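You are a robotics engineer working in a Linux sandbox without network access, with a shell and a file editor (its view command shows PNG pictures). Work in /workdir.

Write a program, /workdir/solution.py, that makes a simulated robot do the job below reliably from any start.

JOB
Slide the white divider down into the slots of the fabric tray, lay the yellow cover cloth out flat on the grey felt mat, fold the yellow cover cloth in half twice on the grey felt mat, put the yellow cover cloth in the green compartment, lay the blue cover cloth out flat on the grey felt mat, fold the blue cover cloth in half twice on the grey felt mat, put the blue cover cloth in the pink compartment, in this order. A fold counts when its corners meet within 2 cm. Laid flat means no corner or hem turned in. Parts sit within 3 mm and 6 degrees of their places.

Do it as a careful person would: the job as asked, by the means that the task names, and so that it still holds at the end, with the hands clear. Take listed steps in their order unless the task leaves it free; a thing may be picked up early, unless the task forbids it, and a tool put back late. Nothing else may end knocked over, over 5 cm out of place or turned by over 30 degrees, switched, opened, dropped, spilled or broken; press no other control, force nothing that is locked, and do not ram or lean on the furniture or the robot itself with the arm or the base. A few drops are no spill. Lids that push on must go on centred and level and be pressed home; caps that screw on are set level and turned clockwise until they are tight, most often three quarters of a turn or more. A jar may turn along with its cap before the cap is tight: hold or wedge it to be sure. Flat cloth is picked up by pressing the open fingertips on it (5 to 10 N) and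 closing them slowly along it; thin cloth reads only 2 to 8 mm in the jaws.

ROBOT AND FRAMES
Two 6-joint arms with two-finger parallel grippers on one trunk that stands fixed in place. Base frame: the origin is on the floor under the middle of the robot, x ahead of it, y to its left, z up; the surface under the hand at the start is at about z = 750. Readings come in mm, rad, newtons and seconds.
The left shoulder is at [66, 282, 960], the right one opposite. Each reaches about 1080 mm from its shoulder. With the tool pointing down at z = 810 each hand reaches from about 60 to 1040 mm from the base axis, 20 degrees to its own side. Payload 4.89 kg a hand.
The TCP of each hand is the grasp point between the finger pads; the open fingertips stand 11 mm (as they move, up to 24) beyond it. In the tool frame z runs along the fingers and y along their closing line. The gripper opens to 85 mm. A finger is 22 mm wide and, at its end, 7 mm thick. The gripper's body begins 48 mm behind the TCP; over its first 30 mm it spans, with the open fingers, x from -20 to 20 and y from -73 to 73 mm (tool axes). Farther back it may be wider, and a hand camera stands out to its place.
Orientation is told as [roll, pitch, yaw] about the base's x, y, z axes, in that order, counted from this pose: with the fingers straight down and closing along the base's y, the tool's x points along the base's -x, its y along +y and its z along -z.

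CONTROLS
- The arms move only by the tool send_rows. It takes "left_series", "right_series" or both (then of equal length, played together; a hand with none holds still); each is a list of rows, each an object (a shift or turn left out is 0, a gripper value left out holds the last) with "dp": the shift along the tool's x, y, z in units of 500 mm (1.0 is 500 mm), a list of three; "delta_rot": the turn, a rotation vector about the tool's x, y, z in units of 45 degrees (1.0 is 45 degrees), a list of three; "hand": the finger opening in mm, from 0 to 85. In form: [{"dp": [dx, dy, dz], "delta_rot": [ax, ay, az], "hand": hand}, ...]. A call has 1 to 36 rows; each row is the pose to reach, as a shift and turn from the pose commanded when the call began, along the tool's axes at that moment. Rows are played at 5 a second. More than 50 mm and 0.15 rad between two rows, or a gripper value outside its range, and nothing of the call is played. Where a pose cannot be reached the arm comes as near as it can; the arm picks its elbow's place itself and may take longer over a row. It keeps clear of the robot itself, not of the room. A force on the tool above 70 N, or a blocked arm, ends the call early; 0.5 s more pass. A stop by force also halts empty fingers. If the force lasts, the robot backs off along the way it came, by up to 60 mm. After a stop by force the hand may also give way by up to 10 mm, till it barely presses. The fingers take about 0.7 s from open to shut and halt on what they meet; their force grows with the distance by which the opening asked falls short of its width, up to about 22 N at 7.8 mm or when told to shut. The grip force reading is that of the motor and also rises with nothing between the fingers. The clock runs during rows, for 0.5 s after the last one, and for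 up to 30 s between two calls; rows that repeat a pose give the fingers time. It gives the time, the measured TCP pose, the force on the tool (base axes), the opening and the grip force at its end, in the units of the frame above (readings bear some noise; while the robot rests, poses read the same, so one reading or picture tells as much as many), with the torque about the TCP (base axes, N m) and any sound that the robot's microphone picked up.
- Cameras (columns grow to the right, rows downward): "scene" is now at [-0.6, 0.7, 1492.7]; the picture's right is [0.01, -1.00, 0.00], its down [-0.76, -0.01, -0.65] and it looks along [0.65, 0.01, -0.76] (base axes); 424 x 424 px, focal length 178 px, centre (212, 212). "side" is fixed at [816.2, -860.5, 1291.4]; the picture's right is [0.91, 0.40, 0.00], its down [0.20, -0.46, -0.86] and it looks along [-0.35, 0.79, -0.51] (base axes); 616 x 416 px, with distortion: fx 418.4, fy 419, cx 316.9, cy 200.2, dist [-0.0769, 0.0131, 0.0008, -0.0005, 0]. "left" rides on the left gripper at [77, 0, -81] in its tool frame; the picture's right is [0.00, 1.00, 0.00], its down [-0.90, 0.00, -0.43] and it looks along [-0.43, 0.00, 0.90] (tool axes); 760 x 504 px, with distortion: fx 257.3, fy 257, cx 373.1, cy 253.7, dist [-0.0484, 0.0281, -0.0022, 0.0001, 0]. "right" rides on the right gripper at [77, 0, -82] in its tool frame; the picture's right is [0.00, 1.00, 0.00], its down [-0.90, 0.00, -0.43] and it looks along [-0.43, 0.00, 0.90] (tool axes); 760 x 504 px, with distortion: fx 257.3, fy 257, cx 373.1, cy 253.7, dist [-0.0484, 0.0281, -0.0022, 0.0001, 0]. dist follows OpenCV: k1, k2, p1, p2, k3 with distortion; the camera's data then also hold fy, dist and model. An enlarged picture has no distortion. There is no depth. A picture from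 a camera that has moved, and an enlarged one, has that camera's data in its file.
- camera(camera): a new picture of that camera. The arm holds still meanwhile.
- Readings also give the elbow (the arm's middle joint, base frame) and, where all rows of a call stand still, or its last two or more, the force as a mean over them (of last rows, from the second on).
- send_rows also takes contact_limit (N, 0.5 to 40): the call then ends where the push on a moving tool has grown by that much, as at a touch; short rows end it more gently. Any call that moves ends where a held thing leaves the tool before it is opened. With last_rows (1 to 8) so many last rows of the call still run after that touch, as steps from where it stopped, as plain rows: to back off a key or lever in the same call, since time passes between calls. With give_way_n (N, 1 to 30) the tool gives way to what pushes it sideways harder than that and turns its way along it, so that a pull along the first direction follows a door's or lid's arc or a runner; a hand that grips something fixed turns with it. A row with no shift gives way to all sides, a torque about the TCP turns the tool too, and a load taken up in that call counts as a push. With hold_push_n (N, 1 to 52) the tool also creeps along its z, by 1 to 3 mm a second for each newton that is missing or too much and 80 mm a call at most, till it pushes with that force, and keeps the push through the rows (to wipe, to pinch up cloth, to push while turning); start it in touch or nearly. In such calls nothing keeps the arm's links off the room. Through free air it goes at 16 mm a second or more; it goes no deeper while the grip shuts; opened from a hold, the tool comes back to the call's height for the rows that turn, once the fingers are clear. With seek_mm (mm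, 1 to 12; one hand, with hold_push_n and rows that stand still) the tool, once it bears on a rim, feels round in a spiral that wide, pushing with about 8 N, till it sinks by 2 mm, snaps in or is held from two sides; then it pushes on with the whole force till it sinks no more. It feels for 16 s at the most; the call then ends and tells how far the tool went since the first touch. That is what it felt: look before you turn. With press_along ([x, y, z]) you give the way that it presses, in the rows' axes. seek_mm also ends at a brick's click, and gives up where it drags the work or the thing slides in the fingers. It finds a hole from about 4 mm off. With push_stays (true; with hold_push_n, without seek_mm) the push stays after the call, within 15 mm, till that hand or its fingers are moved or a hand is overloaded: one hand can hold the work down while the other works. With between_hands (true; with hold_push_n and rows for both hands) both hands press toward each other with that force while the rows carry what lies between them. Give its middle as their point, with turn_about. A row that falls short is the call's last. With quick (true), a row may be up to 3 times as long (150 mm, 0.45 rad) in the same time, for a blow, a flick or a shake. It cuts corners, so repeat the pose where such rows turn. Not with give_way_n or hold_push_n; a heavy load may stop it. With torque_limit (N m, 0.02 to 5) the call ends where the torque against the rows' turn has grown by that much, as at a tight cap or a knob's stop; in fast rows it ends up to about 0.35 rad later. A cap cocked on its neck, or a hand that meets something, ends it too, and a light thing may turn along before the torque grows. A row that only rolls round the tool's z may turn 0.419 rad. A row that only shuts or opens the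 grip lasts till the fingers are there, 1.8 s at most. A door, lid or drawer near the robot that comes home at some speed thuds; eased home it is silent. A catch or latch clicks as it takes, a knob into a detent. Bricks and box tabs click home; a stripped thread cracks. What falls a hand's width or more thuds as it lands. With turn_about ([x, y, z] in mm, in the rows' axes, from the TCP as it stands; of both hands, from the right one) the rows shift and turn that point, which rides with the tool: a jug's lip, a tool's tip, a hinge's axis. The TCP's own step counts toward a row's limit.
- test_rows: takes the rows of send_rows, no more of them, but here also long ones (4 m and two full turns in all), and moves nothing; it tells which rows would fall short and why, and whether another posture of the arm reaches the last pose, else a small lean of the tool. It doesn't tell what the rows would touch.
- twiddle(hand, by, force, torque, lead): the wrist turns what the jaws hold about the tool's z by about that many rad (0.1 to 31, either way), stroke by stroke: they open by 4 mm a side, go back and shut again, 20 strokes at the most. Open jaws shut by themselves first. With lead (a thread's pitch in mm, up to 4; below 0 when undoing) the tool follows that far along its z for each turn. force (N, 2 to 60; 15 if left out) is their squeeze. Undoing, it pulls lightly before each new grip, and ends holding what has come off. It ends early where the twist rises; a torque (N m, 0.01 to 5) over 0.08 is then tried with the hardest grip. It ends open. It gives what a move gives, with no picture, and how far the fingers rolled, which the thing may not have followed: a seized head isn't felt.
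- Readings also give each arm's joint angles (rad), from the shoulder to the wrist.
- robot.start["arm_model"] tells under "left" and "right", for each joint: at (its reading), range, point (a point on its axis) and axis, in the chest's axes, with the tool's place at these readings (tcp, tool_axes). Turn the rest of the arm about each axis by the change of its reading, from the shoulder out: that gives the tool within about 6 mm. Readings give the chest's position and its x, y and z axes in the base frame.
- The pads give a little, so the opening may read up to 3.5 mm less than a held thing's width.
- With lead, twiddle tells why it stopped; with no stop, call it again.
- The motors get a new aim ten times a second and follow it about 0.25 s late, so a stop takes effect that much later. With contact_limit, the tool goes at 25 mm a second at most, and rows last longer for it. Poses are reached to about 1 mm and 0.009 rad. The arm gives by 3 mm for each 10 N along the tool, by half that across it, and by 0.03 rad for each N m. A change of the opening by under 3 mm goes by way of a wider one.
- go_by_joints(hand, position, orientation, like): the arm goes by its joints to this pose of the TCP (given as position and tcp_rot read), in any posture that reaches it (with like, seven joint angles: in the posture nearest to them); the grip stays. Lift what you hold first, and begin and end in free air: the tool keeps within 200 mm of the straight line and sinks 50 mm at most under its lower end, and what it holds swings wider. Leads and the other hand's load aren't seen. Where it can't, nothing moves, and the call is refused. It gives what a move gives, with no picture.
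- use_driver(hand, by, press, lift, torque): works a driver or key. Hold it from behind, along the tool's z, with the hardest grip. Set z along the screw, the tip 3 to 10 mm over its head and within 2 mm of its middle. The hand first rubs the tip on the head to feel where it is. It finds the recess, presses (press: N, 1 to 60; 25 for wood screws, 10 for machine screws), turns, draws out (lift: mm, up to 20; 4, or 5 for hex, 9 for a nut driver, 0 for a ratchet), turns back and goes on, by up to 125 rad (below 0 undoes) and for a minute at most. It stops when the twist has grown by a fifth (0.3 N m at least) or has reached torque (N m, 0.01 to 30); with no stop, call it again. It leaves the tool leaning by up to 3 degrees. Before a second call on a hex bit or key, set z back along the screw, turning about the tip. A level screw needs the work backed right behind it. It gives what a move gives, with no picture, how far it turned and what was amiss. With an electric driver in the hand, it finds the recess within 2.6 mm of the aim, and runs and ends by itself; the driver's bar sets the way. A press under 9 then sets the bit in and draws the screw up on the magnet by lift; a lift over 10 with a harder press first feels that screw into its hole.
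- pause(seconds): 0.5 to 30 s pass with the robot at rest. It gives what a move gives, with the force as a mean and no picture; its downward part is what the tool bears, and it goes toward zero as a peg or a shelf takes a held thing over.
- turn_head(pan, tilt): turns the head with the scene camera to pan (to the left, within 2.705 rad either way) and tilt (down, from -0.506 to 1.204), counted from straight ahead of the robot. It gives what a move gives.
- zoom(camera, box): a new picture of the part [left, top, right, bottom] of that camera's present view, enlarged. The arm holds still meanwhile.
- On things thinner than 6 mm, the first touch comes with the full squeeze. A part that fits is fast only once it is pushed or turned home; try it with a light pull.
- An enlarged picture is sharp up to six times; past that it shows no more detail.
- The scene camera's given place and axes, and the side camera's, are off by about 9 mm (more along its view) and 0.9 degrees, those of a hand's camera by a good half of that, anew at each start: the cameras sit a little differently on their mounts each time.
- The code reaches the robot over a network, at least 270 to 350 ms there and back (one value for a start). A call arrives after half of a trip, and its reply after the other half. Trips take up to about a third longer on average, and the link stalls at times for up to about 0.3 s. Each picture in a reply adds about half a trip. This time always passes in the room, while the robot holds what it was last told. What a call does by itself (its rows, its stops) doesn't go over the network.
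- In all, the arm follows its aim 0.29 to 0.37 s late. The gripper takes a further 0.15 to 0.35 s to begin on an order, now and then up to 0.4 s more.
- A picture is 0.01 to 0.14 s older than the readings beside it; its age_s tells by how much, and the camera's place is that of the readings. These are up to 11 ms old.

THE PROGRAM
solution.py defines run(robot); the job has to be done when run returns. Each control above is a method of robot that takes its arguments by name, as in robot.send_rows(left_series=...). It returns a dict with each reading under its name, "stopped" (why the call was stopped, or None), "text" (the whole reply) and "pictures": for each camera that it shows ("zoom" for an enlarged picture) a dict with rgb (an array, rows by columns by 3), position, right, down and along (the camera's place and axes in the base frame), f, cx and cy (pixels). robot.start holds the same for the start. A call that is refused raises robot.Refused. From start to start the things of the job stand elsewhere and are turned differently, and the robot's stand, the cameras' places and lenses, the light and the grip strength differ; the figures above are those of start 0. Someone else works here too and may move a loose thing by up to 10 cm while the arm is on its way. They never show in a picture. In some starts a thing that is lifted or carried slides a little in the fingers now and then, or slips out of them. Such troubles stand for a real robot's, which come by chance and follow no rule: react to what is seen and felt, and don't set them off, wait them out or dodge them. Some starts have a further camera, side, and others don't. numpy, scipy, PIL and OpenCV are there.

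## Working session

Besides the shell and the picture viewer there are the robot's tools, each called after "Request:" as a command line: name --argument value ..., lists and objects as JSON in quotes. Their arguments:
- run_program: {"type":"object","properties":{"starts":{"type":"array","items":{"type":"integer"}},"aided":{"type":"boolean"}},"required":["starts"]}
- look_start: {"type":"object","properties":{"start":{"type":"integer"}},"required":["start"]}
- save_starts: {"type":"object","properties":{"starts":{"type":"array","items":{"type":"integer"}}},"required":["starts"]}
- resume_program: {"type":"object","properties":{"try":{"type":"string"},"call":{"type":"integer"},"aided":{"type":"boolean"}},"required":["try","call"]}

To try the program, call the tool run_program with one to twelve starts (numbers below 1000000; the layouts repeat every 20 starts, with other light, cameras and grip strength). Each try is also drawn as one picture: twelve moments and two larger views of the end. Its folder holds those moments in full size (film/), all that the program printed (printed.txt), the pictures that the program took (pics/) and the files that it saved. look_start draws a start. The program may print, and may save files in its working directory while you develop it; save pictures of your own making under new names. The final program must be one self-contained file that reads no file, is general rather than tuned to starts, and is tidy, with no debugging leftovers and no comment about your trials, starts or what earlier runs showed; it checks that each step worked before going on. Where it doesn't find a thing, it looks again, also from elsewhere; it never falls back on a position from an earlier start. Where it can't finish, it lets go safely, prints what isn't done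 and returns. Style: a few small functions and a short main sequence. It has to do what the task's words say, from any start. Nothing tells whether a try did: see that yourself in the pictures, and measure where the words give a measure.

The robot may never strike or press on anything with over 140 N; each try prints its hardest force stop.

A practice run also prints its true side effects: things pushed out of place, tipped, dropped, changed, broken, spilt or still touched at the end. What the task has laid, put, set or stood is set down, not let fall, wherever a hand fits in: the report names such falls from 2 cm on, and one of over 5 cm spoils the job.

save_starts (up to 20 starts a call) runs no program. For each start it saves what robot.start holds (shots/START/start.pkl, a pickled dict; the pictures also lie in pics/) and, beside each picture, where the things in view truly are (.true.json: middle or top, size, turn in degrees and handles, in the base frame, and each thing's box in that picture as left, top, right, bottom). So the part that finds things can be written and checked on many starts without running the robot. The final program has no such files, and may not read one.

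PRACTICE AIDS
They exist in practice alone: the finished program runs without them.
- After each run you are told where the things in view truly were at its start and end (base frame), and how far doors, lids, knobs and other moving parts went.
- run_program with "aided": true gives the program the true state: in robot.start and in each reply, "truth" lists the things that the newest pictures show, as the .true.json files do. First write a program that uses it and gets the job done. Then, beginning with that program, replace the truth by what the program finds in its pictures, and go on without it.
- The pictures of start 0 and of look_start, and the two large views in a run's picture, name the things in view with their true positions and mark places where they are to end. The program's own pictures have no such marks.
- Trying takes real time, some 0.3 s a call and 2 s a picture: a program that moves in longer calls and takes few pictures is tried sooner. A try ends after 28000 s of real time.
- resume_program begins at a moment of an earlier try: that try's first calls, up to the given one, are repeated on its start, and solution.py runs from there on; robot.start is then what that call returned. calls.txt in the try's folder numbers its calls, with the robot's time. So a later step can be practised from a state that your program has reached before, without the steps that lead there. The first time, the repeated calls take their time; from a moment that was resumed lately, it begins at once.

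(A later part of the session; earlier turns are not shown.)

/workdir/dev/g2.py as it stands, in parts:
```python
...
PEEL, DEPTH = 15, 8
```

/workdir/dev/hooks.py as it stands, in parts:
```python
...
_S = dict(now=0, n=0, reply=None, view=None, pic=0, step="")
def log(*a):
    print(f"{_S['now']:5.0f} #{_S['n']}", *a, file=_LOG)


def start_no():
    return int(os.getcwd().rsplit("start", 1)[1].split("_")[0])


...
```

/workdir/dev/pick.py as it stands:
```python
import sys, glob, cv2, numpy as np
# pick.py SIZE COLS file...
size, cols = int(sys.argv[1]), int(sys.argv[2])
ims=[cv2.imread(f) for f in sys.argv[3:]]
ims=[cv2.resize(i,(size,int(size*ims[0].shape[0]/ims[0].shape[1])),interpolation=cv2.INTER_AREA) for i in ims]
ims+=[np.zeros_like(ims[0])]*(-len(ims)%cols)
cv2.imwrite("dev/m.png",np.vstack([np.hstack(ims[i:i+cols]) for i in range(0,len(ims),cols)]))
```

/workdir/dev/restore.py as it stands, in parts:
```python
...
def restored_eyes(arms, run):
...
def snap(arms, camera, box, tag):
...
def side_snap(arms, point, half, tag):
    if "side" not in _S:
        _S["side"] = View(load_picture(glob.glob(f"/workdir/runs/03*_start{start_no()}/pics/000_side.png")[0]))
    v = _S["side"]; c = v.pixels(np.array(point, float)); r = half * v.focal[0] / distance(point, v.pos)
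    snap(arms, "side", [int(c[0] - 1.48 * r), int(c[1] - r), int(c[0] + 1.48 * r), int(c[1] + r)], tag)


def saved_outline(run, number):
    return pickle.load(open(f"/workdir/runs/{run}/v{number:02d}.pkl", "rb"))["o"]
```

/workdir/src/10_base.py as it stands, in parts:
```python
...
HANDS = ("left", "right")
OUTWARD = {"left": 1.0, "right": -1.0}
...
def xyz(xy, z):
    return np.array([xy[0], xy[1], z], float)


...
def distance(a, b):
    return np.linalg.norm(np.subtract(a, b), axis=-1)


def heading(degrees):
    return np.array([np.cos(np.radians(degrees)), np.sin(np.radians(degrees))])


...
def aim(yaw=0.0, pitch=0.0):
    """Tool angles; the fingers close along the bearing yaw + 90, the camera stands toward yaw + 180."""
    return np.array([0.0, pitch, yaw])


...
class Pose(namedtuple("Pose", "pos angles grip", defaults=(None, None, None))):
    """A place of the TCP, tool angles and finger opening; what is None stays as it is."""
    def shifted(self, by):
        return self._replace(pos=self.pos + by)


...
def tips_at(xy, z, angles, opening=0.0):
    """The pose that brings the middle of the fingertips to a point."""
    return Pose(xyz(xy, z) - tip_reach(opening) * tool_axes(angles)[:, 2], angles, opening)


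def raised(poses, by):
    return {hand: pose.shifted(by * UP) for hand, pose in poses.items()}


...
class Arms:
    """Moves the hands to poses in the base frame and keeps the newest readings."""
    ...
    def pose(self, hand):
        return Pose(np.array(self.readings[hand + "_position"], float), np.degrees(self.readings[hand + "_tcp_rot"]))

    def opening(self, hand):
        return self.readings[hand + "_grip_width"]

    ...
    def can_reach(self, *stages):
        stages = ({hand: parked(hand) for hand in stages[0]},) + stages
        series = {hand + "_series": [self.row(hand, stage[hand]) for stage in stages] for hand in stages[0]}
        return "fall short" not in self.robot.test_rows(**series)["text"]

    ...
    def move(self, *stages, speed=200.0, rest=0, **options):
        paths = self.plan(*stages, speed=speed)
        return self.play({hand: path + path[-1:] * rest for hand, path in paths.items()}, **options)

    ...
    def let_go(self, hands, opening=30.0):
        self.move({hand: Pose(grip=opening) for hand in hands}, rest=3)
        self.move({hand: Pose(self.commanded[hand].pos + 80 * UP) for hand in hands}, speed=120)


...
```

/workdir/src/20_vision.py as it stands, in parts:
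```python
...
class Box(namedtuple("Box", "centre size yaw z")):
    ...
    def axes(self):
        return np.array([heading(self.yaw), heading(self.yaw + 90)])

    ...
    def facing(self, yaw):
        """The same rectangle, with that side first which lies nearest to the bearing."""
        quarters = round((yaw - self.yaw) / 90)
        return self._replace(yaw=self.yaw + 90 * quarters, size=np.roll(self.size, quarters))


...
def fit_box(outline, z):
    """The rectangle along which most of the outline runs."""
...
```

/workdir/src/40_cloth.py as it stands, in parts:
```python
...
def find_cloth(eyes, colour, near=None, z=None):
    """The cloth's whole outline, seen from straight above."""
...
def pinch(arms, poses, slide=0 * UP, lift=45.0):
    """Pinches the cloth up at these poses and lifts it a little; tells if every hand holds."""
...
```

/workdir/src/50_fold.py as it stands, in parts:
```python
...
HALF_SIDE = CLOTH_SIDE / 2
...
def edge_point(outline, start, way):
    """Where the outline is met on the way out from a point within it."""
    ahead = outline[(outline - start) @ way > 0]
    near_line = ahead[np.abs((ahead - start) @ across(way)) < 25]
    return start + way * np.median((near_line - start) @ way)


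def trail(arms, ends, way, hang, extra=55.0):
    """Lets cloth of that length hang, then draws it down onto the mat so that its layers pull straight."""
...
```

```bash
cd /workdir; cat src/40_cloth.py src/50_fold.py src/60_main.py
```

```text
# ---------------------------------------------------------------- seeing a cloth

CLOTH_COLOURS = {"yellow": Colour(48, 12, 0.42, 1.01), "blue": Colour(217, 25, 0.26, 1.01)}
CLOTH_SIDE = 277.0
Corner = namedtuple("Corner", "tip inward angle bend index")


def cloth_in(view, colour, region, step=1.0):
    """The outline of the largest patch of that colour and of a cloth's size, a point each millimetre."""
    plan = Plan(view, region, step)
    found = [ring for ring in plan.outlines(plan.mask(CLOTH_COLOURS[colour]), closing=9, opening=3)
             if 5000 < area(ring) and Box.around(ring, 0).size[0] < 1.6 * CLOTH_SIDE]
    if not found:
        return None
    ring = gaussian_filter1d(found[0], 1.0, axis=0, mode="wrap")
    ring = np.vstack([ring, ring[:1]])
    run = np.r_[0, np.cumsum(distance(ring[1:], ring[:-1]))]
    return np.transpose([np.interp(np.arange(0, run[-1]), run, ring[:, k]) for k in (0, 1)])


def find_cloth(eyes, colour, near=None, z=None):
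    """The cloth's whole outline, seen from straight above."""
    z = z or eyes.mat.z + 2
    for _ in range(4):
        if near is None:
            near = eyes.search(lambda view: cloth_in(view, colour, TABLE.sized(560, 1080), 3.0),
                               f"{colour} cloth", eyes.mat.centre + [0, 100]).mean(0)
        view = eyes.look(near)
        outline = cloth_in(view, colour, square(near, 640, z))
        if outline is not None and view.shows(outline, z):
            return outline
        near = None if outline is None else Box.around(outline, z).centre
    raise Failed(f"the {colour} cloth could not be seen whole")


def side_from(outline, index, way):
    """Direction of the outline as it leaves a point, and how far it strays from a line."""
    points = outline[(index + way * np.arange(5, 36)) % len(outline)]
    centred = points - points.mean(0)
    direction = np.linalg.svd(centred)[2][0]
    direction *= np.sign(direction @ (points[-1] - points[0]))
    return direction, np.std(centred @ across(direction))


def corners_of(outline):
    """The outline's outward corners."""
    ahead, behind = np.roll(outline, -14, 0) - outline, np.roll(outline, 14, 0) - outline
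    angles = (bearing(behind.T) - bearing(ahead.T)) % 360
    corners = []
    for index in np.flatnonzero((angles < 145) & (angles == minimum_filter1d(angles, 25, mode="wrap"))):
        (first, bend_a), (second, bend_b) = (side_from(outline, index, way) for way in (1, -1))
        angle = (bearing(second) - bearing(first)) % 360
        if angle < 150:
            inward = heading(bearing(first) + angle / 2)
            corners.append(Corner(outline[index] - inward, inward, angle, max(bend_a, bend_b), index))
    return corners


def trueness(corner):
    """Near 1 for what looks like one of the cloth's own corners lying free."""
    width = 22 if corner.angle > 88 else 60
    return np.exp(-((corner.angle - 88) / width) ** 2 - (corner.bend / 3.0) ** 2)


def meeting_point(first, second):
    """Where the straight lines through two sets of points meet."""
    normals = [np.linalg.svd(points - points.mean(0), full_matrices=False)[2][1] for points in (first, second)]
    return np.linalg.solve(normals, [normal @ points.mean(0) for normal, points in zip(normals, (first, second))])


def quad_of(outline):
    """The four places where a spread cloth's edges would meet if its corners lay flat, anticlockwise."""
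    count = len(outline)
    tips = [distance(outline, corner).argmin() for corner in Box.around(outline, 0).corners]
    return np.array([meeting_point(*(outline[(tip + way * np.arange(45, 150)) % count] for way in (1, -1)))
                     for tip in tips])


def shortfalls(outline, box):
    """How far the outline stays from each corner of the rectangle."""
    return distance(box.corners[:, None], outline).min(1)


def openness(outline):
    return area(outline) / CLOTH_SIDE ** 2


def lies_flat(outline, mat):
    """Whether the outline is the cloth's full square, with all four corners out, wholly on the mat."""
    if not 0.955 < openness(outline) < 1.06 or mat.outside(outline).max() > -3:
        return False
    quad = quad_of(outline)
    return (distance(quad, np.roll(quad, 1, 0)).min() > CLOTH_SIDE - 16
            and distance(quad[:, None], outline).min(1).max() < 9)


# ---------------------------------------------------------------- pinching

CORNER_PINCH = (16.0, 60.0)
TOP_LAYER_PINCH = (42.0, 36.0)
THICK_GRIP = 3.6
HAND_PARTS = np.array([[0, 0, 52], [0, 45, 28], [0, -45, 28], [88, 0, 32], [-45, 0, 25]], float)


def level_of(xy, mat):
    return mat.z + 2 if mat.outside(xy) < 0 else TABLE.z + 1


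def footprint(pose):
    """The corners of the patch that the open fingertips cover."""
    return Box(pose.pos[:2], np.array([22, pose.grip + 14]), pose.angles[2], 0).corners


def hands_clear(poses):
    """Whether two upright hands in these poses, with their cameras, keep apart."""
    left, right = (pose.pos[:2] + HAND_PARTS[:, :2] @ tool_axes(pose.angles)[:2, :2].T for pose in poses.values())
    return (distance(left[:, None], right) - HAND_PARTS[:, 2:] - HAND_PARTS[:, 2]).min() > 10


def corner_pose(corner, mat, near_yaw=0.0, pinch_size=CORNER_PINCH):
    """Open fingers to both sides of the corner, set deeper if the mat's edge would lie between them."""
    depth, opening = pinch_size
    angles = aim(wrap(bearing(corner.inward), 180, near_yaw))
    poses = [tips_at(xy, level_of(xy, mat) + 2, angles, width)
             for deeper, width in ((0, opening), (6, 0.75 * opening), (14, 0.7 * opening), (22, 0.7 * opening))
             for xy in [corner.tip + (depth + deeper) * corner.inward]]
    return next((pose for pose in poses if abs(np.sign(mat.outside(footprint(pose))).sum()) == 4), poses[0])


def shut_on_cloth(arms, hands):
    """Presses the open fingertips down and shuts them slowly."""
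    for _ in range(3):
        widest = max(arms.opening(hand) for hand in hands)
        shares = [1, 1, 1, *np.arange(widest - 10, 19, -10) / widest, 0, 0]
        if not arms.play({hand: [arms.commanded[hand]._replace(grip=min(share * arms.opening(hand), 85))
                                 for share in shares] for hand in hands}, hold_push_n=7.5):
            return


def pinch(arms, poses, slide=0 * UP, lift=45.0):
    """Pinches the cloth up at these poses and lifts it a little; tells if every hand holds."""
    if arms.move(raised(poses, 80)) or arms.move_exactly(raised(poses, 25), 2.0) or arms.move(poses, speed=100):
        return False
    if any(slide):
        arms.play({hand: [pose.shifted(share * slide) for share in (0, 0, 0, 0.3, 0.65, 1)]
                   for hand, pose in poses.items()}, hold_push_n=7.5)
    shut_on_cloth(arms, poses)
    arms.move({hand: pose.shifted(slide + lift * UP)._replace(grip=0) for hand, pose in poses.items()},
              speed=100, rest=2)
    return all(arms.holds(hand) for hand in poses)


def put_back(arms, poses):
    """Undoes a pinch that did not take as it should."""
    holding = {hand: Pose(pose.pos + 12 * UP) for hand, pose in poses.items() if arms.holds(hand)}
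    if holding:
        arms.move(holding, speed=100)
    arms.let_go(poses)


# ---------------------------------------------------------------- laying a cloth flat

RELEASE_HEIGHT = 25.0


def draw_out(arms, mat, hand, turn=0.0):
    """Lets the cloth hang from one hand and trails it across the mat; gives the place where it was let go."""
    way = unit([1.0, -OUTWARD[hand]])
    now = arms.commanded[hand]
    angles = aim(np.clip(now.angles[2] + turn, -YAW_LIMIT, YAW_LIMIT))
    end = tips_at(mat.centre + 170 * way, mat.z + RELEASE_HEIGHT, angles)
    top = end.shifted(xyz(-385 * way, 365))
    arms.move({hand: Pose(xyz(now.pos + 0.2 * (top.pos - now.pos), max(now.pos[2], mat.z + 220)))},
              {hand: top, other(hand): parked(other(hand))}, rest=4)
    arms.move({hand: end}, speed=120, rest=1)
    arms.let_go([hand])
    return end.pos[:2]


def draw(arms, mat, tray, corners, pinch_size):
    """Draws the cloth out by the first corner within reach; gives the places of doubtful grips."""
    for corner in corners:
        for hand in (hand_for(corner.tip), other(hand_for(corner.tip))):
            turn = wrap(-45 * OUTWARD[hand] - bearing(-corner.inward))
            start = {hand: corner_pose(corner, mat, np.clip(-turn / 2, -45, 45), pinch_size)}
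            if tray.outside(footprint(start[hand])).min() > 12 and arms.can_reach(raised(start, 100), start):
                arms.move({other(hand): parked(other(hand))})
                if not pinch(arms, start):
                    put_back(arms, start)
                    return [corner.tip]
                doubtful = arms.opening(hand) > THICK_GRIP or pinch_size != CORNER_PINCH
                return [draw_out(arms, mat, hand, turn)][:doubtful]
    raise Failed("no corner of the cloth is within reach")


def abreast(mat, x, gap, height, angles):
    return {hand: tips_at((x, mat.centre[1] + OUTWARD[hand] * gap / 2), mat.z + height, angles[hand]) for hand in HANDS}


def swing(starts, ends, steps=4):
    """Stages on which the hands rise and circle each other at a steady distance."""
    (middle, line), (goal, _) = (((poses["left"].pos + poses["right"].pos) / 2, poses["left"].pos - poses["right"].pos)
                                 for poses in (starts, ends))
    turn, gap = wrap(90 - bearing(line)), np.linalg.norm(line[:2]) - 8
    return [{hand: Pose(xyz(middle[:2] + t * (goal - middle)[:2]
                            + OUTWARD[hand] * gap / 2 * heading(bearing(line) + t * turn),
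                            middle[2] + np.sqrt(t) * (goal - middle)[2]), starts[hand].angles + aim(t * turn), 0)
             for hand in HANDS} for t in np.linspace(0, 1, steps + 1)[1:]]


def plan_spread(arms, mat, tray, pair, middle):
    """How both hands can take a pair of corners: their poses, the way up, the way to trail; or None."""
    pair = sorted(pair, key=lambda corner: -corner.tip[1])
    for left, right in (pair, pair[::-1]):
        line = left.tip - right.tip
        turn, way = wrap(90 - bearing(line)), np.sign(across(line) @ (middle - left.tip))
        starts = {"left": corner_pose(left, mat, -turn / 2), "right": corner_pose(right, mat, -turn / 2)}
        tops = abreast(mat, mat.centre[0] - 180 * way, 0, 296, {hand: aim() for hand in HANDS})
        rise = swing(starts, tops, 2 if abs(turn) < 25 else 4)
        if (abs(turn) < 100 and hands_clear(starts)
                and min(tray.outside(footprint(pose)).min() for pose in starts.values()) > 12
                and arms.can_reach(raised(starts, 80), starts, *rise)):
            return starts, rise, way
    return None


def stretch(arms):
    """Parts the hands until the cloth between them is nearly taut; gives their distance."""
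    start = dict(arms.commanded)
    steps = np.arange(2.5, max(340 - distance(start["left"].pos, start["right"].pos), 10) / 2, 2.5)
    arms.play({hand: [start[hand].shifted([0, OUTWARD[hand] * step, 0]) for step in steps] for hand in HANDS},
              contact_limit=1.5)
    return distance(arms.commanded["left"].pos, arms.commanded["right"].pos)


def spread(arms, mat, starts, rise, way):
    """Lifts the cloth by two corners, pulls it taut and trails it onto the mat; gives doubtful places."""
    if not pinch(arms, starts):
        put_back(arms, starts)
        return [pose.pos[:2] for pose in starts.values()]
    thick = [hand for hand in HANDS if arms.opening(hand) > THICK_GRIP]
    arms.move(*rise, rest=3)
    gap = stretch(arms)
    holding = [hand for hand in HANDS if arms.holds(hand)]
    if len(holding) < 2:
        return [draw_out(arms, mat, hand) for hand in holding]
    ends = abreast(mat, mat.centre[0] + way * (CLOTH_SIDE / 2 - 10), gap - 6, RELEASE_HEIGHT,
                   {hand: pose.angles for hand, pose in rise[-1].items()})
    arms.move(ends, speed=110, rest=1)
    arms.let_go(HANDS)
    return [ends[hand].pos[:2] for hand in (thick if 235 < gap < 295 else HANDS)]


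def pair_merit(outline, a, b):
    """How much two corners look like the ends of one of the cloth's edges."""
    span = distance(a.tip, b.tip)
    along = min((a.index - b.index) % len(outline), (b.index - a.index) % len(outline))
    if not 170 < span < 1.1 * CLOTH_SIDE:
        return -np.inf
    return (min(span / CLOTH_SIDE, 1) + 0.5 * np.exp(-((along - CLOTH_SIDE) / 30) ** 2)
            + 0.2 * abs(a.tip[1] - b.tip[1]) / span)


SMOOTH = 0


def squared(quad):
    """The corners of the fully spread cloth that lie nearest to these."""
    spokes = (quad - quad.mean(0)) @ [1, 1j]
    yaw = np.degrees(np.angle(spokes @ (-1j) ** np.arange(4)))
    return quad.mean(0) + (CLOTH_SIDE + 3) / np.sqrt(2) * heading(yaw + 90 * np.arange(4)).T


def smooth(arms, mat, quad):
    """Strokes the corners outward with the shut fingertips, two at a time."""
    goals, ordered = squared(quad), np.argsort(quad[:, 0])
    for pair in (ordered[:2], ordered[2:]):
        index = dict(zip(HANDS, pair[np.argsort(-quad[pair, 1])]))
        inward = {hand: unit(quad.mean(0) - quad[i]) for hand, i in index.items()}

        def tips(corners, depth, height):
            return {hand: tips_at(corners[i] + depth * inward[hand], mat.z + height,
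                                  aim(wrap(bearing(inward[hand]), 180))) for hand, i in index.items()}
        depth = (10, 22, 20)[SMOOTH]
        first = tips(quad, depth + (24, 0, 22)[SMOOTH], 9)
        arms.move(raised(first, 60))
        arms.move(first, tips(quad, depth, 4), speed=70)
        shares = [0, 0, 0] + ([] if SMOOTH == 0 else [0.15, 0.4, 0.65, 0.9, 1, 1])
        rows = [tips(quad + share * (goals - quad), depth, 4) for share in shares]
        arms.play({hand: [row[hand] for row in rows] for hand in HANDS}, hold_push_n=3.5)
        arms.move(raised(arms.commanded, 60))


def unfold(arms, mat, tray, outline, doubts, chance, afresh):
    """Spreads the cloth by two corners if it can, else draws it out by one; gives the doubtful places."""
    corners = corners_of(outline)
    worth = {corner.index: trueness(corner) + 0.1 * chance.random()
             - 0.7 * any(distance(corner.tip, place) < 50 for place in doubts) for corner in corners}
    pairs = sorted(((pair_merit(outline, a, b) + worth[a.index] + worth[b.index], (a, b))
                    for a, b in itertools.combinations(corners, 2)), key=lambda entry: -entry[0])
    if not afresh and mat.outside(outline.mean(0)) < 0:
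        for merit, pair in pairs:
            plan = merit > 1.7 and plan_spread(arms, mat, tray, pair, outline.mean(0))
            if plan:
                return spread(arms, mat, *plan)
    pinch_size = TOP_LAYER_PINCH if afresh and chance.random() < 0.4 else CORNER_PINCH
    return draw(arms, mat, tray, sorted(corners, key=lambda corner: -worth[corner.index]), pinch_size)


def lay_flat(arms, eyes, tray, colour, near=None):
    """Works on the cloth until it is seen to lie flat on the mat; gives its outline."""
    mat, chance = eyes.mat, np.random.default_rng(0)
    doubts, history, smoothed = [], [], []
    for _ in range(45):
        outline = find_cloth(eyes, colour, near)
        if lies_flat(outline, mat):
            return outline
        share = openness(outline)
        if share > 0.8 and mat.outside(outline).max() < 0 and len(smoothed) < (2 if share > 0.9 else 1):
            smooth(arms, mat, quad_of(outline))
            smoothed.append(share)
            continue
        history.append(share)
        afresh = share < 0.9 and len(history) > 3 and max(history[-3:]) < max(history[:-3]) + 0.1
        doubts = unfold(arms, mat, tray, outline, doubts, chance, afresh)
        history, smoothed = [] if afresh else history, []
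        near = mat.centre if not doubts or mat.outside(doubts[0]) < 0 else doubts[0]
    raise Failed(f"the {colour} cloth could not be laid flat")


# ---------------------------------------------------------------- folding and stowing

HALF_SIDE = CLOTH_SIDE / 2
FOLD_OPENING = 40.0
STACK_PINCH = (24.0, 64.0)
TWO_LAYERS = 3.3
EDGE_SLIDE = 0.0
EDGE_LEAN = 6.0


def edge_point(outline, start, way):
    """Where the outline is met on the way out from a point within it."""
    ahead = outline[(outline - start) @ way > 0]
    near_line = ahead[np.abs((ahead - start) @ across(way)) < 25]
    return start + way * np.median((near_line - start) @ way)


def trail(arms, ends, way, hang, extra=55.0):
    """Lets cloth of that length hang, then draws it down onto the mat so that its layers pull straight."""
    def back(run, rise):
        return {hand: pose.shifted(xyz(-run * way, rise)) for hand, pose in ends.items()}
    arms.move({hand: Pose(xyz(arms.commanded[hand].pos, pose.pos[2] + hang)) for hand, pose in ends.items()}, speed=100)
    arms.move(back(extra + 1.35 * hang, hang - 5), speed=120, rest=3)
    arms.move(back(extra, 6), ends, speed=90, rest=1)
    arms.let_go(ends)


def is_rectangle(outline, size, mat):
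    """Whether the outline is a rectangle of about that size on the mat, with no layer far astray."""
    box = fit_box(outline, mat.z)
    excess = np.sort(Box.around(outline, mat.z).size) - np.sort(size)
    return (excess.min() > -12 and excess.max() < 14 and shortfalls(outline, box).max() < 13
            and mat.outside(outline).max() < 0)


def fold_once(arms, eyes, colour, outline):
    """Lifts the cloth by its middle line so that the halves hang together, and lays it down so."""
    mat = eyes.mat
    quad = quad_of(outline)
    middles = sorted((quad + np.roll(quad, 1, 0)) / 2, key=lambda middle: -middle[1])
    line = unit(middles[0] - middles[-1])
    starts = {hand: tips_at(edge_point(outline, (middles[0] + middles[-1]) / 2, OUTWARD[hand] * line)
                            - 13 * OUTWARD[hand] * line, mat.z + 4, aim(bearing(line) - 90 + 90 * OUTWARD[hand]),
                            FOLD_OPENING) for hand in HANDS}
    if not pinch(arms, starts):
        put_back(arms, starts)
        return None
    gap = distance(starts["left"].pos, starts["right"].pos) - 4
    ends = abreast(mat, mat.centre[0] + 100, gap, 12, {hand: aim(90 * OUTWARD[hand]) for hand in HANDS})
    trail(arms, ends, heading(0), HALF_SIDE)
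    outline = find_cloth(eyes, colour, mat.centre)
    return outline if is_rectangle(outline, (CLOTH_SIDE, HALF_SIDE), mat) else None


def fold_again(arms, eyes, colour, outline):
    """Lifts the halved cloth by the middle of its open edge, both layers, and lays it down in quarters."""
    mat, hand = eyes.mat, "right"
    box = fit_box(outline, mat.z).facing(0)
    edge = edge_point(outline, box.centre, -box.axes[0])
    start = {hand: tips_at(edge - (2 + EDGE_SLIDE / 3) * box.axes[0], mat.z + 6, aim(box.yaw, -EDGE_LEAN), FOLD_OPENING)}
    if not pinch(arms, start, xyz(EDGE_SLIDE * box.axes[0], 0), lift=28) or arms.opening(hand) < TWO_LAYERS:
        put_back(arms, start)
        return None
    end = tips_at(mat.centre + [-30, -105], mat.z + 12, aim(0, -EDGE_LEAN))
    trail(arms, {hand: end}, heading(-90), 190)
    outline = find_cloth(eyes, colour, mat.centre)
    return outline if is_rectangle(outline, (HALF_SIDE, HALF_SIDE), mat) else None


def stow(arms, eyes, colour, outline, floor):
    """Takes the folded cloth by its four loose corners and lays it into the compartment along a diagonal."""
    mat, hand = eyes.mat, hand_for(floor.centre)
    box = fit_box(outline, mat.z)
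    tip = max(box.corners, key=lambda corner: (corner - box.centre) @ heading(155))
    inward = unit(box.centre - tip)
    start = {hand: tips_at(tip + STACK_PINCH[0] * inward, mat.z + 9, aim(wrap(bearing(inward), 180)), STACK_PINCH[1])}
    if not pinch(arms, start, lift=30):
        put_back(arms, start)
        return False
    way = heading(wrap(floor.yaw + 45, 90, bearing(-inward)))
    angles = aim(wrap(bearing(way), 180, start[hand].angles[2]))
    hang = np.sqrt(2) * HALF_SIDE - STACK_PINCH[0]

    def over(run, height):
        return tips_at(floor.centre + run * way, FLOOR_Z + height, angles)

    clear = start[hand].shifted(xyz(130 * inward, 250))._replace(grip=0)
    arms.move({hand: clear.shifted(-80 * UP)}, {hand: clear}, {hand: over(-100, 250)}, speed=120, rest=3)
    arms.move({hand: over(-100, hang + 8)}, speed=100, rest=1)
    arms.play({hand: [over(176 * t - 100, 14 + (hang - 6) * (1 - t) * (1 + 0.4 * t)) for t in (*eased(16), 1)]})
    arms.let_go([hand], 24)
    outline = find_cloth(eyes, colour, floor.centre, FLOOR_Z + 10)
    return floor.outside(outline).max() < 12 and area(outline) > 0.7 * HALF_SIDE ** 2


def put_away(arms, eyes, tray, colour, compartment):
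    """Flattens, folds and stows one cloth, beginning again wherever a step has not worked."""
    near = None
    for _ in range(6):
        outline = lay_flat(arms, eyes, tray.box, colour, near)
        near = eyes.mat.centre
        for fold in (fold_once, fold_again):
            outline = None if outline is None else fold(arms, eyes, colour, outline)
        if outline is not None and stow(arms, eyes, colour, outline, tray.floors[compartment]):
            return
    raise Failed(f"the {colour} cloth could not be folded and stowed")


# ---------------------------------------------------------------- the job

def run(robot):
    arms = Arms(robot)
    eyes = Eyes(arms)
    tray = find_tray(eyes)
    fit_divider(arms, eyes, tray.box)
    put_away(arms, eyes, tray, "yellow", "green")
    put_away(arms, eyes, tray, "blue", "pink")
    arms.move({hand: parked(hand) for hand in HANDS})
```

```bash
cd /workdir; for f in build.sh hooks.py restore.py g2.py f1.py last.sh data.py; do echo "== $f"; cat dev/$f; done; ls tries 2>/dev/null | tail -30; ls runs 2>/dev/null | tail
```

```text
== build.sh
#!/bin/bash
cd /workdir; cat src/[1-8]*.py dev/hooks.py "$@" > solution.py; python3 -m py_compile solution.py
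== hooks.py

# ======================= development only =======================
import os, time, pickle, json, functools
_T0 = time.time()
_LOG = open("log.txt", "w", buffering=1)
_S = dict(now=0, n=0, reply=None, view=None, pic=0, step="")


def log(*a):
    print(f"{_S['now']:5.0f} #{_S['n']}", *a, file=_LOG)


def start_no():
    return int(os.getcwd().rsplit("start", 1)[1].split("_")[0])


def run_no():
    return int(os.path.basename(os.getcwd()).split("_")[0])


def truth(name):
    for t in (_S["reply"] or {}).get("truth") or []:
        if t["name"].startswith(name):
            return t


class Logged:
    """Robot wrapper that logs every stop and refusal."""
    def __init__(self, robot):
        self._r = robot; self.start = robot.start; self.Refused = robot.Refused
    def __getattr__(self, name):
        f = getattr(self._r, name)
        def call(**kw):
            _S["n"] += 1
            r = f(**kw)
            _S["now"] = r.get("time", _S["now"])
            if name in ("zoom", "camera"):
                _S["reply"] = r
            if name != "test_rows":
                extra = [l for l in r["text"].split("\n") if not l.startswith(("time", "left_", "right_", "chest", "head", "left joints", "right joints"))]
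                if r.get("stopped") or (extra and name not in ("camera", "zoom")):
                    txt = ' | '.join(extra)
                    if "as much as was asked" not in txt and (r.get("stopped") or not txt.startswith("stops so far") or "|" in txt):
                        log(f"!! {txt[:120]} w={r['left_grip_width']},{r['right_grip_width']}")
            return r
        return call


def guarded(fn):
    def run(robot):
        import traceback
        try:
            fn(Logged(robot))
            log("END")
        except Exception:
            log("EXC", traceback.format_exc())
    return run


def picture(view, region, tag, marks=(), tc=None, size=460):
    plan = Plan(view, region, region.size[0] / size)
    im = np.ascontiguousarray(np.clip(plan.rgb, 0, 255).astype(np.uint8)[:size, :size, ::-1])
    def px(p):
        q = (region.local(p) + region.size / 2) / plan.step
        return int(round(q[1])), int(round(q[0]))
    for c in marks:
        cv2.line(im, px(c.tip), px(c.tip + 16 * c.inward), (255, 255, 0), 1)
        cv2.putText(im, f"{trueness(c):.1f}", px(c.tip - 14 * c.inward + [3, -10]), 0, 0.45, (255, 255, 0), 1)
    for i, p in enumerate([] if tc is None else tc):
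        cv2.circle(im, px(p[:2]), 4, (255, 0, 255), 1)
    _S["pic"] += 1
    cv2.putText(im, f"{start_no()}.{_S['pic']} {tag}", (4, 20), 0, 0.7, (0, 0, 255), 2)
    cv2.imwrite(f"v{_S['pic']:02d}.jpg", im, [cv2.IMWRITE_JPEG_QUALITY, 93])


def wrapped(name, after=None, before=None, owner=None):
    fn = getattr(owner, name) if owner else globals()[name]
    @functools.wraps(fn)
    def w(*a, **k):
        if before: before(*a, **k)
        r = fn(*a, **k)
        if after: after(r, *a, **k)
        return r
    setattr(owner, name, w) if owner else globals().__setitem__(name, w)


def rnd(x, n=0):
    return str(np.round(x, n).astype(int if n == 0 else float).tolist()).replace(" ", "")


def _seen(o, eyes, colour, near=None, z=None):
    t = truth(colour); tc = None if t is None else np.array(t["own_corners"])
    box = fit_box(o, 0); A = area(o) / CLOTH_SIDE ** 2; step = _S["step"]
    msg = f"SEEN v{_S['pic'] + 1} {colour} after {step} A={A:.2f}"
    if A > 0.8:
        q = quad_of(o); msg += f" sh{rnd(distance(q[:, None], o).min(1))} {rnd(distance(q, np.roll(q, 1, 0)))}"
    elif step in ("fold1", "fold2", "stow"):
        msg += f" box{rnd(box.size)} around{rnd(Box.around(o, 0).size)} short{rnd(shortfalls(o, box))} dent{box.outside(o).min():.0f}"
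    if t:
        D = distance(tc[:, None], tc)
        msg += f" | open {t['lies_open']} top {t['top_z']:.0f}"
        if step == "fold1": msg += f" GAPS {rnd(np.sort(np.diag(np.roll(D, 1, 1)))[:2])}"
        elif step in ("fold2", "stow"): msg += f" SPREAD {D.max():.0f} flat{distance(tc[:, None, :2], tc[:, :2]).max():.0f} {rnd(tc - [*tc[:, :2].mean(0), 750])}"
        elif A > 0.8:
            q = quad_of(o); order = distance(q[:, None], tc[:, :2]).argmin(1)
            msg += f" err{rnd(distance(q, tc[order, :2]))} z{rnd(tc[order, 2] - 754)}"
    log(msg)
    small = step in ("fold2", "stow") and A < 0.35
    region = square(o.mean(0), 240, 756) if small else square(eyes.mat.centre if eyes.mat.outside(o.mean(0)) < 0 else o.mean(0), 460, 756)
    picture(_S["view"], region, f"{step} {A:.2f}", [] if step in ("fold1", "fold2", "stow") else corners_of(o), tc)
    with open(f"v{_S['pic']:02d}.pkl", "wb") as f:
        pickle.dump(dict(o=o, tc=tc, step=step, colour=colour), f)


def _step(tag):
    return lambda *a, **k: _S.update(step=tag)


def _pinched(ok, arms, poses, *a, **k):
    log("PINCH", _S["step"], ok, *[f"{h[0]}{rnd(p.pos[:2])}y{p.angles[2]:.0f}o{p.grip:.0f} w{arms.opening(h)} g{arms.readings[h + '_grasp_force']:.0f}" for h, p in poses.items()])


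wrapped("zoom", lambda v, *a, **k: _S.update(view=v), owner=Eyes)
wrapped("find_cloth", _seen)
wrapped("pinch", _pinched)
wrapped("stretch", lambda g, arms: log(f"STRETCH {g:.0f} w", arms.opening("left"), arms.opening("right")))
for _n, _t in (("draw", "draw"), ("smooth", "iron"), ("spread", "spread"), ("fold_once", "fold1"), ("fold_again", "fold2"), ("stow", "stow")):
    wrapped(_n, before=_step(_t), after=(lambda r, *a, _t=_t, **k: log("RESULT", _t, r is not None and r is not False)) if _t[0] == "f" or _t == "stow" else None)
wrapped("lay_flat", before=_step("start"), after=lambda *a, **k: log("FLAT"))
wrapped("find_tray", lambda t, eyes: log("TRAY", rnd(t.box.centre, 1), round(t.box.yaw, 2), [rnd(f.size, 1) for f in t.floors.values()], "mat", rnd(eyes.mat.centre, 1), round(eyes.mat.z, 1), "true", (truth("fabric") or {}).get("centre")))
wrapped("find_stand", lambda s, *a: log("STAND", rnd(s.centre, 1), round(s.yaw, 1), rnd(s.size, 1), "true", [(truth("white") or {}).get(k) for k in ("centre", "yaw")]))
wrapped("held_offset", lambda o, arms, *a: log("OFFSET", rnd(o, 1), "w", arms.opening("right")))
wrapped("slide_in", lambda r, arms, hand, slot: log("SLID", r, rnd(arms.pose(hand).pos - slot.pos, 1), arms.readings[hand + "_contact_force"]))
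wrapped("divider_is_home", lambda r, *a: log("HOME", r))
== restore.py

import glob
from PIL import Image

def load_picture(path):
    d = json.load(open(path[:-3] + "json")); d["rgb"] = np.asarray(Image.open(path).convert("RGB"))
    return d

def restored_eyes(arms, run):
    folder = f"/workdir/runs/{run}"
    eyes = Eyes.__new__(Eyes); eyes.arms, eyes.robot = arms, arms and arms.robot
    cache = folder + "/eyes.pkl"
    if not os.path.exists(cache):
        mat = find_mat(View(load_picture(folder + "/pics/000_scene.png"))); mounts, gains = {}, {}
        for hand in HANDS:
            pics = [load_picture(f) for f in sorted(glob.glob(f"{folder}/pics/*_{hand}.png"))[1:6]]
            mounts[hand], mat = fit_mount(pics, mat)
            grey = np.median(Plan(View(pics[-1], mounts[hand]), mat.sized(300, 300), step=4.0).rgb.reshape(-1, 3), axis=0)
            gains[hand] = grey.mean() / grey
        pickle.dump((mounts, gains, tuple(mat)), open(cache, "wb"))
    eyes.mounts, eyes.gains, mat = pickle.load(open(cache, "rb")); eyes.mat = Box(*mat)
    return eyes


def snap(arms, camera, box, tag):
    im = np.ascontiguousarray(np.asarray(arms.robot.zoom(camera=camera, box=list(box))["pictures"]["zoom"]["rgb"])[..., ::-1])
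    h, w = im.shape[:2]; m = min(h, w)
    im = cv2.resize(im[(h - m) // 2:(h + m) // 2, (w - m) // 2:(w + m) // 2], (460, 460))
    _S["pic"] += 1
    cv2.putText(im, f"{start_no()}.{_S['pic']} {tag}", (4, 20), 0, 0.7, (0, 0, 255), 2)
    cv2.imwrite(f"v{_S['pic']:02d}.jpg", im)


def side_snap(arms, point, half, tag):
    if "side" not in _S:
        _S["side"] = View(load_picture(glob.glob(f"/workdir/runs/03*_start{start_no()}/pics/000_side.png")[0]))
    v = _S["side"]; c = v.pixels(np.array(point, float)); r = half * v.focal[0] / distance(point, v.pos)
    snap(arms, "side", [int(c[0] - 1.48 * r), int(c[1] - r), int(c[0] + 1.48 * r), int(c[1] + r)], tag)


def saved_outline(run, number):
    return pickle.load(open(f"/workdir/runs/{run}/v{number:02d}.pkl", "rb"))["o"]
== g2.py

@guarded
def run(robot):
    k = start_no(); arms = Arms(robot); eyes = restored_eyes(arms, f"035_start{k}"); mat = eyes.mat
    colour = ["yellow", "blue"][k % 2]
    outline = saved_outline(f"035_start{k}", {2: 8, 11: 7, 3: 9, 4: 7, 0: 9, 1: 7}[k])
    _S["step"] = "fold2"
    box = fit_box(outline, mat.z).facing(0); inward = box.axes[0]
    edge, spine = edge_point(outline, box.centre, -inward), edge_point(outline, box.centre, inward)
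    peel = tips_at(edge + 12 * inward, mat.z + 6, aim(box.yaw), 40)
    arms.move({"left": parked("left"), "right": peel.shifted(60 * UP)}); arms.move_exactly({"right": peel.shifted(20 * UP)}, 2)
    snap(arms, "right", [223, 170, 523, 370], "before")
    arms.move({"right": peel}, speed=100)
    arms.play({"right": [peel.shifted(xyz(d * inward, 0)) for d in (0, 0, 0, 0.2 * PEEL, 0.5 * PEEL, 0.8 * PEEL, PEEL, PEEL)]}, hold_push_n=4)
    arms.move(raised({"right": arms.commanded["right"]}, 30), speed=100)
    arms.move({"right": peel.shifted(20 * UP)})
    snap(arms, "right", [223, 170, 523, 370], "peeled")
    starts = {"left": tips_at(spine - 12 * inward, mat.z + 7, aim(box.yaw, 9), 40),
              "right": tips_at(edge + DEPTH * inward, mat.z + 6, aim(box.yaw, -9), 40)}
    pinch(arms, starts, lift=28)
    snap(arms, "right", [223, 170, 523, 470], f"w{arms.opening('right')}")
    gap = distance(spine - 12 * inward, edge + DEPTH * inward) - 2
    ends = {h: tips_at(mat.centre + [30 + OUTWARD[h] * gap / 2, -100], mat.z + 12, aim(0, 9 * OUTWARD[h])) for h in HANDS}
    trail(arms, ends, heading(-90), HALF_SIDE)
    o = find_cloth(eyes, colour, mat.centre)
    side_snap(arms, xyz(o.mean(0), 760), 90, "laid")

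PEEL, DEPTH = 15, 8
== f1.py

@guarded
def run(robot):
    global EDGE_SLIDE, SMOOTH, RELEASE_HEIGHT
    k = start_no()
    EDGE_SLIDE = [0, 9][k // 2 % 2]
    SMOOTH = k % 3
    RELEASE_HEIGHT = [25, 16][k // 6 % 2]
    arms = Arms(robot)
    eyes = Eyes(arms)
    tray = find_tray(eyes)
    fit_divider(arms, eyes, tray.box)
    colour, comp = [("yellow", "green"), ("blue", "pink")][k % 2]
    def limit(*a, **kw):
        if _S["now"] > 480: raise Failed("dev time limit")
    wrapped("spread", before=limit); wrapped("draw", before=limit)
    put_away(arms, eyes, tray, colour, comp)
== last.sh
#!/bin/bash
# last.sh N SIZE COLS : logs and pictures of the last N runs
cd /workdir; D=$(ls -d runs/* | tail -$1); for d in $D; do echo $d; grep -v "END" $d/log.txt | cut -c7-220; done; python3 dev/pick.py $2 $3 $(for d in $D; do ls $d/v*.jpg; done); date
== data.py
import sys,glob,re,json
# data.py RUN [regex of lines to show] [starts]
run=sys.argv[1]; pat=sys.argv[2] if len(sys.argv)>2 else None
for d in sorted(glob.glob(f"runs/{run}_start*"), key=lambda d: int(re.search(r"start(\d+)", d).group(1))):
    k=d.split("start")[1]
    if len(sys.argv)>3 and k not in sys.argv[3].split(","): continue
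    L=open(d+"/log.txt").read().strip().split("\n")
    seq=[]
    for l in L:
        m=re.search(r"after (\w+) A=([\d.]+)",l)
        if m: seq.append({"start":"@","fold1":"F","fold2":"G","stow":"T"}.get(m.group(1),m.group(1)[0])+m.group(2).replace("0.","").replace("1.","1"))
        elif "FLAT" in l: seq.append("FLAT")
        elif "RESULT" in l: seq.append("ok" if "True" in l else "NO")
    print(k+":", " ".join(seq), "|", L[-1][-60:])
    for l in L:
        if pat and re.search(pat,l): print("    ",re.sub(r"^ *\d+ (#\d+) (SEEN|PINCH)?|yellow after|blue after","\\1",l)[:190])
035_start4
035_start5
035_start6
035_start7
035_start8
035_start9
036_start2
037_start11
038_start11
039_start2
```

```bash
cd /workdir; cat > dev/g3.py <<'EOF'

@guarded
def run(robot):
    k = start_no(); arms = Arms(robot); eyes = restored_eyes(arms, f"035_start{k}"); mat = eyes.mat
    colour = ["yellow", "blue"][k % 2]
    outline = saved_outline(f"035_start{k}", {2: 8, 11: 7, 3: 9, 4: 7, 0: 9, 1: 7}[k])
    _S["step"] = "fold2"
    box = fit_box(outline, mat.z).facing(0); inward = box.axes[0]
    edge, spine = edge_point(outline, box.centre, -inward), edge_point(outline, box.centre, inward)
    starts = {"left": tips_at(spine - 12 * inward, mat.z + 7, aim(box.yaw, LEAN_L), 40),
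              "right": tips_at(edge + DEPTH * inward, mat.z + 6, aim(box.yaw + TURN, LEAN_R), OPEN)}
    log("reach", arms.can_reach(raised(starts, 80), starts))
    pinch(arms, starts, lift=50)
    snap(arms, "right", [223, 170, 523, 470], f"w{arms.opening('right')}")
    side_snap(arms, xyz(box.centre, 780), 120, "lifted")
    gap = distance(spine - 12 * inward, edge + DEPTH * inward) - 2
    ends = {h: tips_at(mat.centre + [30 + OUTWARD[h] * gap / 2, -100], mat.z + 12, starts[h].angles - aim(box.yaw)) for h in HANDS}
    trail(arms, ends, heading(-90), HALF_SIDE)
    o = find_cloth(eyes, colour, mat.centre)
    side_snap(arms, xyz(o.mean(0), 760), 90, "laid")

EOF
echo "LEAN_L, LEAN_R, TURN, OPEN, DEPTH = 18, 0, 0, 76, 8" > dev/p.py; dev/build.sh dev/restore.py dev/g3.py dev/p.py
```

```text
(no output)
```

Request:
resume_program --try "035_start2" --call 133 --aided true

```text
start 2: the program ran to its end; ended at 396 s after 17 calls; force stops 0; side effects: none; picture: runs/040_start2/film.png
truly, at the start (base frame, mm): white divider middle [615.0, -475.0, 779.0], turned -13.0 degrees; yellow cover cloth middle [556.0, 307.0, 767.0], its own corners [[517.0, 301.0, 752.0], [540.0, 397.0, 751.0], [505.0, 247.0, 774.0], [600.0, 181.0, 751.0]], 27% lying open; grey felt mat top [625.0, -15.0, 754.0], turned -90.0 degrees; green compartment top [723.0, -315.0, 757.0], turned -90.0 degrees; blue cover cloth middle [750.0, 308.0, 766.0], its own corners [[645.0, 335.0, 751.0], [712.0, 268.0, 751.0], [785.0, 182.0, 751.0], [804.0, 389.0, 751.0]], 35% lying open; pink compartment top [544.0, -315.0, 757.0], turned -90.0 degrees; fabric tray middle [633.0, -315.0, 770.0], turned -90.0 degrees; slotted stand middle [615.0, -475.0, 760.0], turned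 -103.0 degrees; light switch rocker middle [1036.0, 200.0, 1143.0], turned to 7.0 degrees (shut -7.0, open 7.0)
truly, at the end (base frame, mm): white divider middle [632.0, -315.0, 780.0], turned -90.0 degrees; yellow cover cloth middle [648.0, -67.0, 759.0], its own corners [[572.0, -11.0, 773.0], [589.0, -38.0, 758.0], [588.0, 1.0, 755.0], [576.0, -11.0, 768.0]], 26% lying open; grey felt mat top [625.0, -15.0, 754.0], turned -90.0 degrees; green compartment top [722.0, -315.0, 757.0], turned -90.0 degrees; blue cover cloth middle [750.0, 308.0, 766.0], its own corners [[645.0, 335.0, 751.0], [712.0, 268.0, 751.0], [785.0, 182.0, 751.0], [804.0, 389.0, 751.0]], 35% lying open; pink compartment top [543.0, -315.0, 757.0], turned -90.0 degrees; fabric tray middle [633.0, -315.0, 770.0], turned -90.0 degrees
truly, parts that move: light switch rocker turns from -7 (shut) to 7 (open) degrees: 7 at the start, 7 to 7 on the way, 7 at the end
```

```bash
cd /workdir; echo "LEAN_L, LEAN_R, TURN, OPEN, DEPTH = 25, 0, -90, 32, 9" > dev/p.py; dev/build.sh dev/restore.py dev/g3.py dev/p.py
```

```text
(no output)
```

Request:
resume_program --try "035_start2" --call 133 --aided true

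```text
start 2: the program ran to its end; ended at 398 s after 17 calls; force stops 0; side effects: none; picture: runs/041_start2/film.png
truly, at the start (base frame, mm): white divider middle [615.0, -475.0, 779.0], turned -13.0 degrees; yellow cover cloth middle [556.0, 307.0, 767.0], its own corners [[517.0, 301.0, 752.0], [540.0, 397.0, 751.0], [505.0, 247.0, 774.0], [600.0, 181.0, 751.0]], 27% lying open; grey felt mat top [625.0, -15.0, 754.0], turned -90.0 degrees; green compartment top [723.0, -315.0, 757.0], turned -90.0 degrees; blue cover cloth middle [750.0, 308.0, 766.0], its own corners [[645.0, 335.0, 751.0], [712.0, 268.0, 751.0], [785.0, 182.0, 751.0], [804.0, 389.0, 751.0]], 35% lying open; pink compartment top [544.0, -315.0, 757.0], turned -90.0 degrees; fabric tray middle [633.0, -315.0, 770.0], turned -90.0 degrees; slotted stand middle [615.0, -475.0, 760.0], turned -103.0 degrees; light switch rocker middle [1036.0, 200.0, 1143.0], turned to 7.0 degrees (shut -7.0, open 7.0)
truly, at the end (base frame, mm): white divider middle [632.0, -315.0, 780.0], turned -90.0 degrees; yellow cover cloth middle [664.0, -27.0, 764.0], its own corners [[575.0, 35.0, 761.0], [556.0, -44.0, 768.0], [712.0, 37.0, 755.0], [666.0, 61.0, 755.0]], 33% lying open; grey felt mat top [625.0, -15.0, 754.0], turned -90.0 degrees; green compartment top [722.0, -315.0, 757.0], turned -90.0 degrees; blue cover cloth middle [750.0, 308.0, 766.0], its own corners [[645.0, 335.0, 751.0], [712.0, 268.0, 751.0], [785.0, 182.0, 751.0], [804.0, 389.0, 751.0]], 35% lying open; pink compartment top [543.0, -315.0, 757.0], turned -90.0 degrees; fabric tray middle [633.0, -315.0, 770.0], turned -90.0 degrees
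truly, parts that move: light switch rocker turns from -7 (shut) to 7 (open) degrees: 7 at the start, 7 to 7 on the way, 7 at the end
```

```bash
cd /workdir; dev/last.sh 2 380 4
```

```text
runs/040_start2
#1 reach True
#7 PINCH fold2 True l[735,-16]y1o40 w3.7 g21 r[608,-17]y1o76 w4.0 g20
#16 SEEN v3 yellow after fold2 A=0.26 box[143,138] around[149,141] short[2,4,7,2] dent-7 | open 0.26 top 775 SPREAD 39 flat39 [[-9,4,23],[8,-23,8],[7,16,5],[-5,4,18]]
runs/041_start2
#1 reach True
#7 PINCH fold2 True l[737,-16]y1o40 w3.2 g2 r[609,-17]y-89o32 w4.1 g21
#10 !! left hand out of reach, approached as far as the arm can: row 8 (row 8: joint 3 at its end (1 is at the shoulder); short w=2.0,2.6
#12 !! left hand out of reach, approached as far as the arm can: row 19 (row 19: joint 3 at its end (1 is at the shoulder); sho w=2.0,3.1
#14 !! left hand out of reach, approached as far as the arm can: row 3 (row 3: joint 3 at its end (1 is at the shoulder); short w=30.0,30.2
#16 SEEN v3 yellow after fold2 A=0.33 box[201,150] around[213,164] short[11,39,5,57] dent-41 | open 0.33 top 787 SPREAD 176 flat176 [[-52,13,11],[-71,-66,18],[85,15,5],[39,39,5]]
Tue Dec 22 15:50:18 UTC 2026
```

View /workdir/dev/m.png

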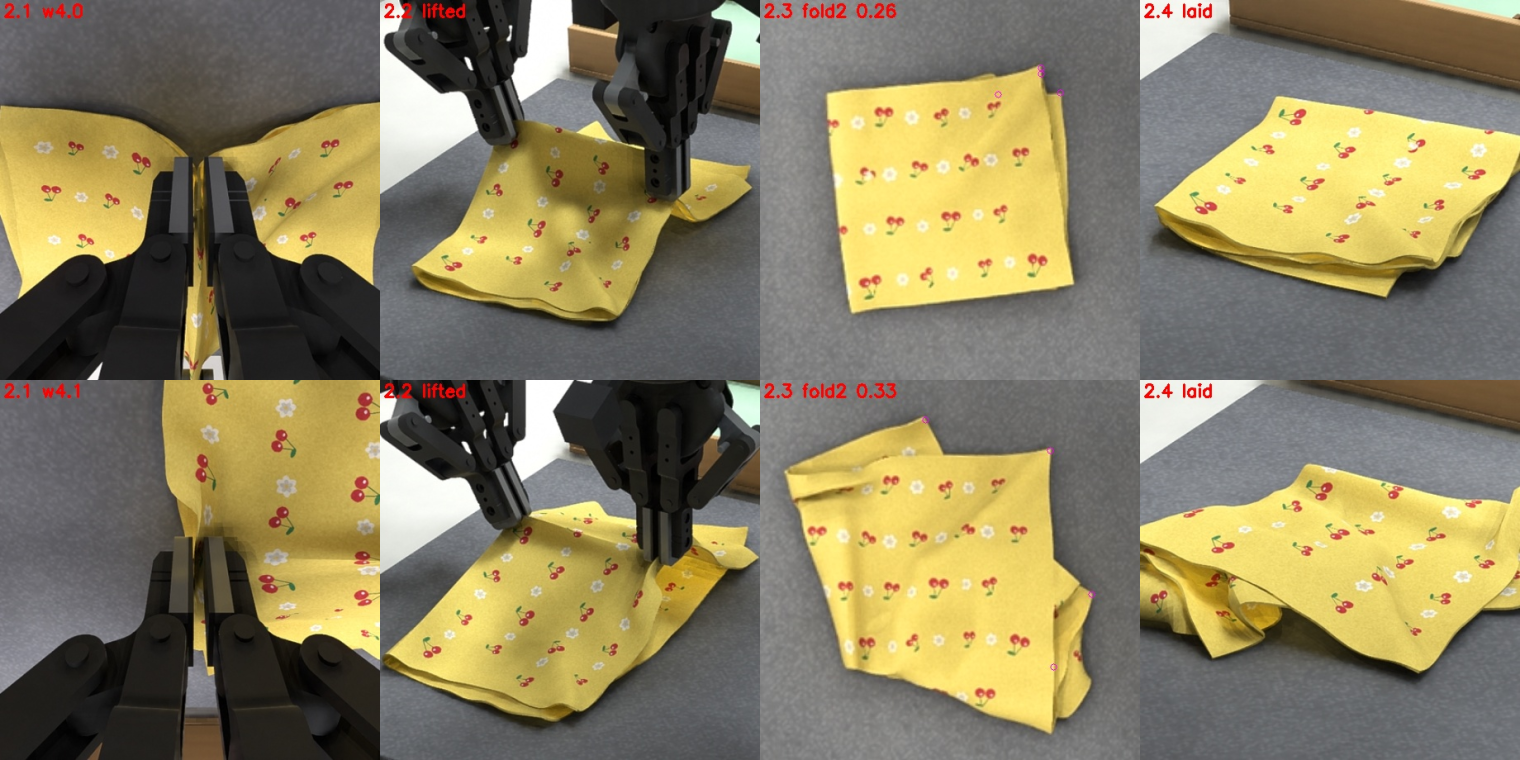

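```bash
cd /workdir; cat > dev/g3.py <<'EOF'

@guarded
def run(robot):
    k = start_no(); arms = Arms(robot); eyes = restored_eyes(arms, f"035_start{k}"); mat = eyes.mat
    colour = ["yellow", "blue"][k % 2]
    outline = saved_outline(f"035_start{k}", {2: 8, 11: 7, 3: 9, 4: 7, 0: 9, 1: 7}[k])
    _S["step"] = "fold2"
    box = fit_box(outline, mat.z).facing(0); inward = box.axes[0]
    edge, spine = edge_point(outline, box.centre, -inward), edge_point(outline, box.centre, inward)
    starts = {"left": tips_at(spine - 12 * inward, mat.z + 7, aim(box.yaw, LEAN_L), OPEN),
              "right": tips_at(edge + DEPTH * inward, mat.z + 6, aim(box.yaw + TURN, LEAN_R), OPEN)}
    def shot(tag):
        if SHOTS: snap(arms, "right", [173, 90, 573, 400], tag); side_snap(arms, arms.pose("right").pos + [50, 0, -70], 130, tag)
    pinch(arms, starts, lift=50)
    shot(f"w{arms.opening('right')}")
    gap = distance(spine - 12 * inward, edge + DEPTH * inward) - 2
    ends = {h: tips_at(mat.centre + [30 + OUTWARD[h] * gap / 2, -100], mat.z + 12, starts[h].angles - aim(box.yaw)) for h in HANDS}
    way, hang, extra = heading(-90), HALF_SIDE, 55
    def back(run, rise):
        return {hand: pose.shifted(xyz(-run * way, rise)) for hand, pose in ends.items()}
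    arms.move({hand: Pose(xyz(arms.commanded[hand].pos, pose.pos[2] + hang)) for hand, pose in ends.items()}, speed=100)
    arms.move(back(extra + 1.35 * hang, hang - 5), speed=120, rest=3)
    shot("hang")
    arms.move(back(extra + 1.35 * hang * 0.7, (hang - 5) * 0.7), speed=90)
    shot("touch")
    arms.move(back(extra, 6), ends, speed=90, rest=1)
    arms.let_go(ends)
    o = find_cloth(eyes, colour, mat.centre)
    side_snap(arms, xyz(o.mean(0), 760), 90, "laid")

EOF
echo "LEAN_L, LEAN_R, TURN, OPEN, DEPTH, SHOTS = 10, -6, 0, 76, 8, 1" > dev/p.py; dev/build.sh dev/restore.py dev/g3.py dev/p.py
```

```text
(no output)
```

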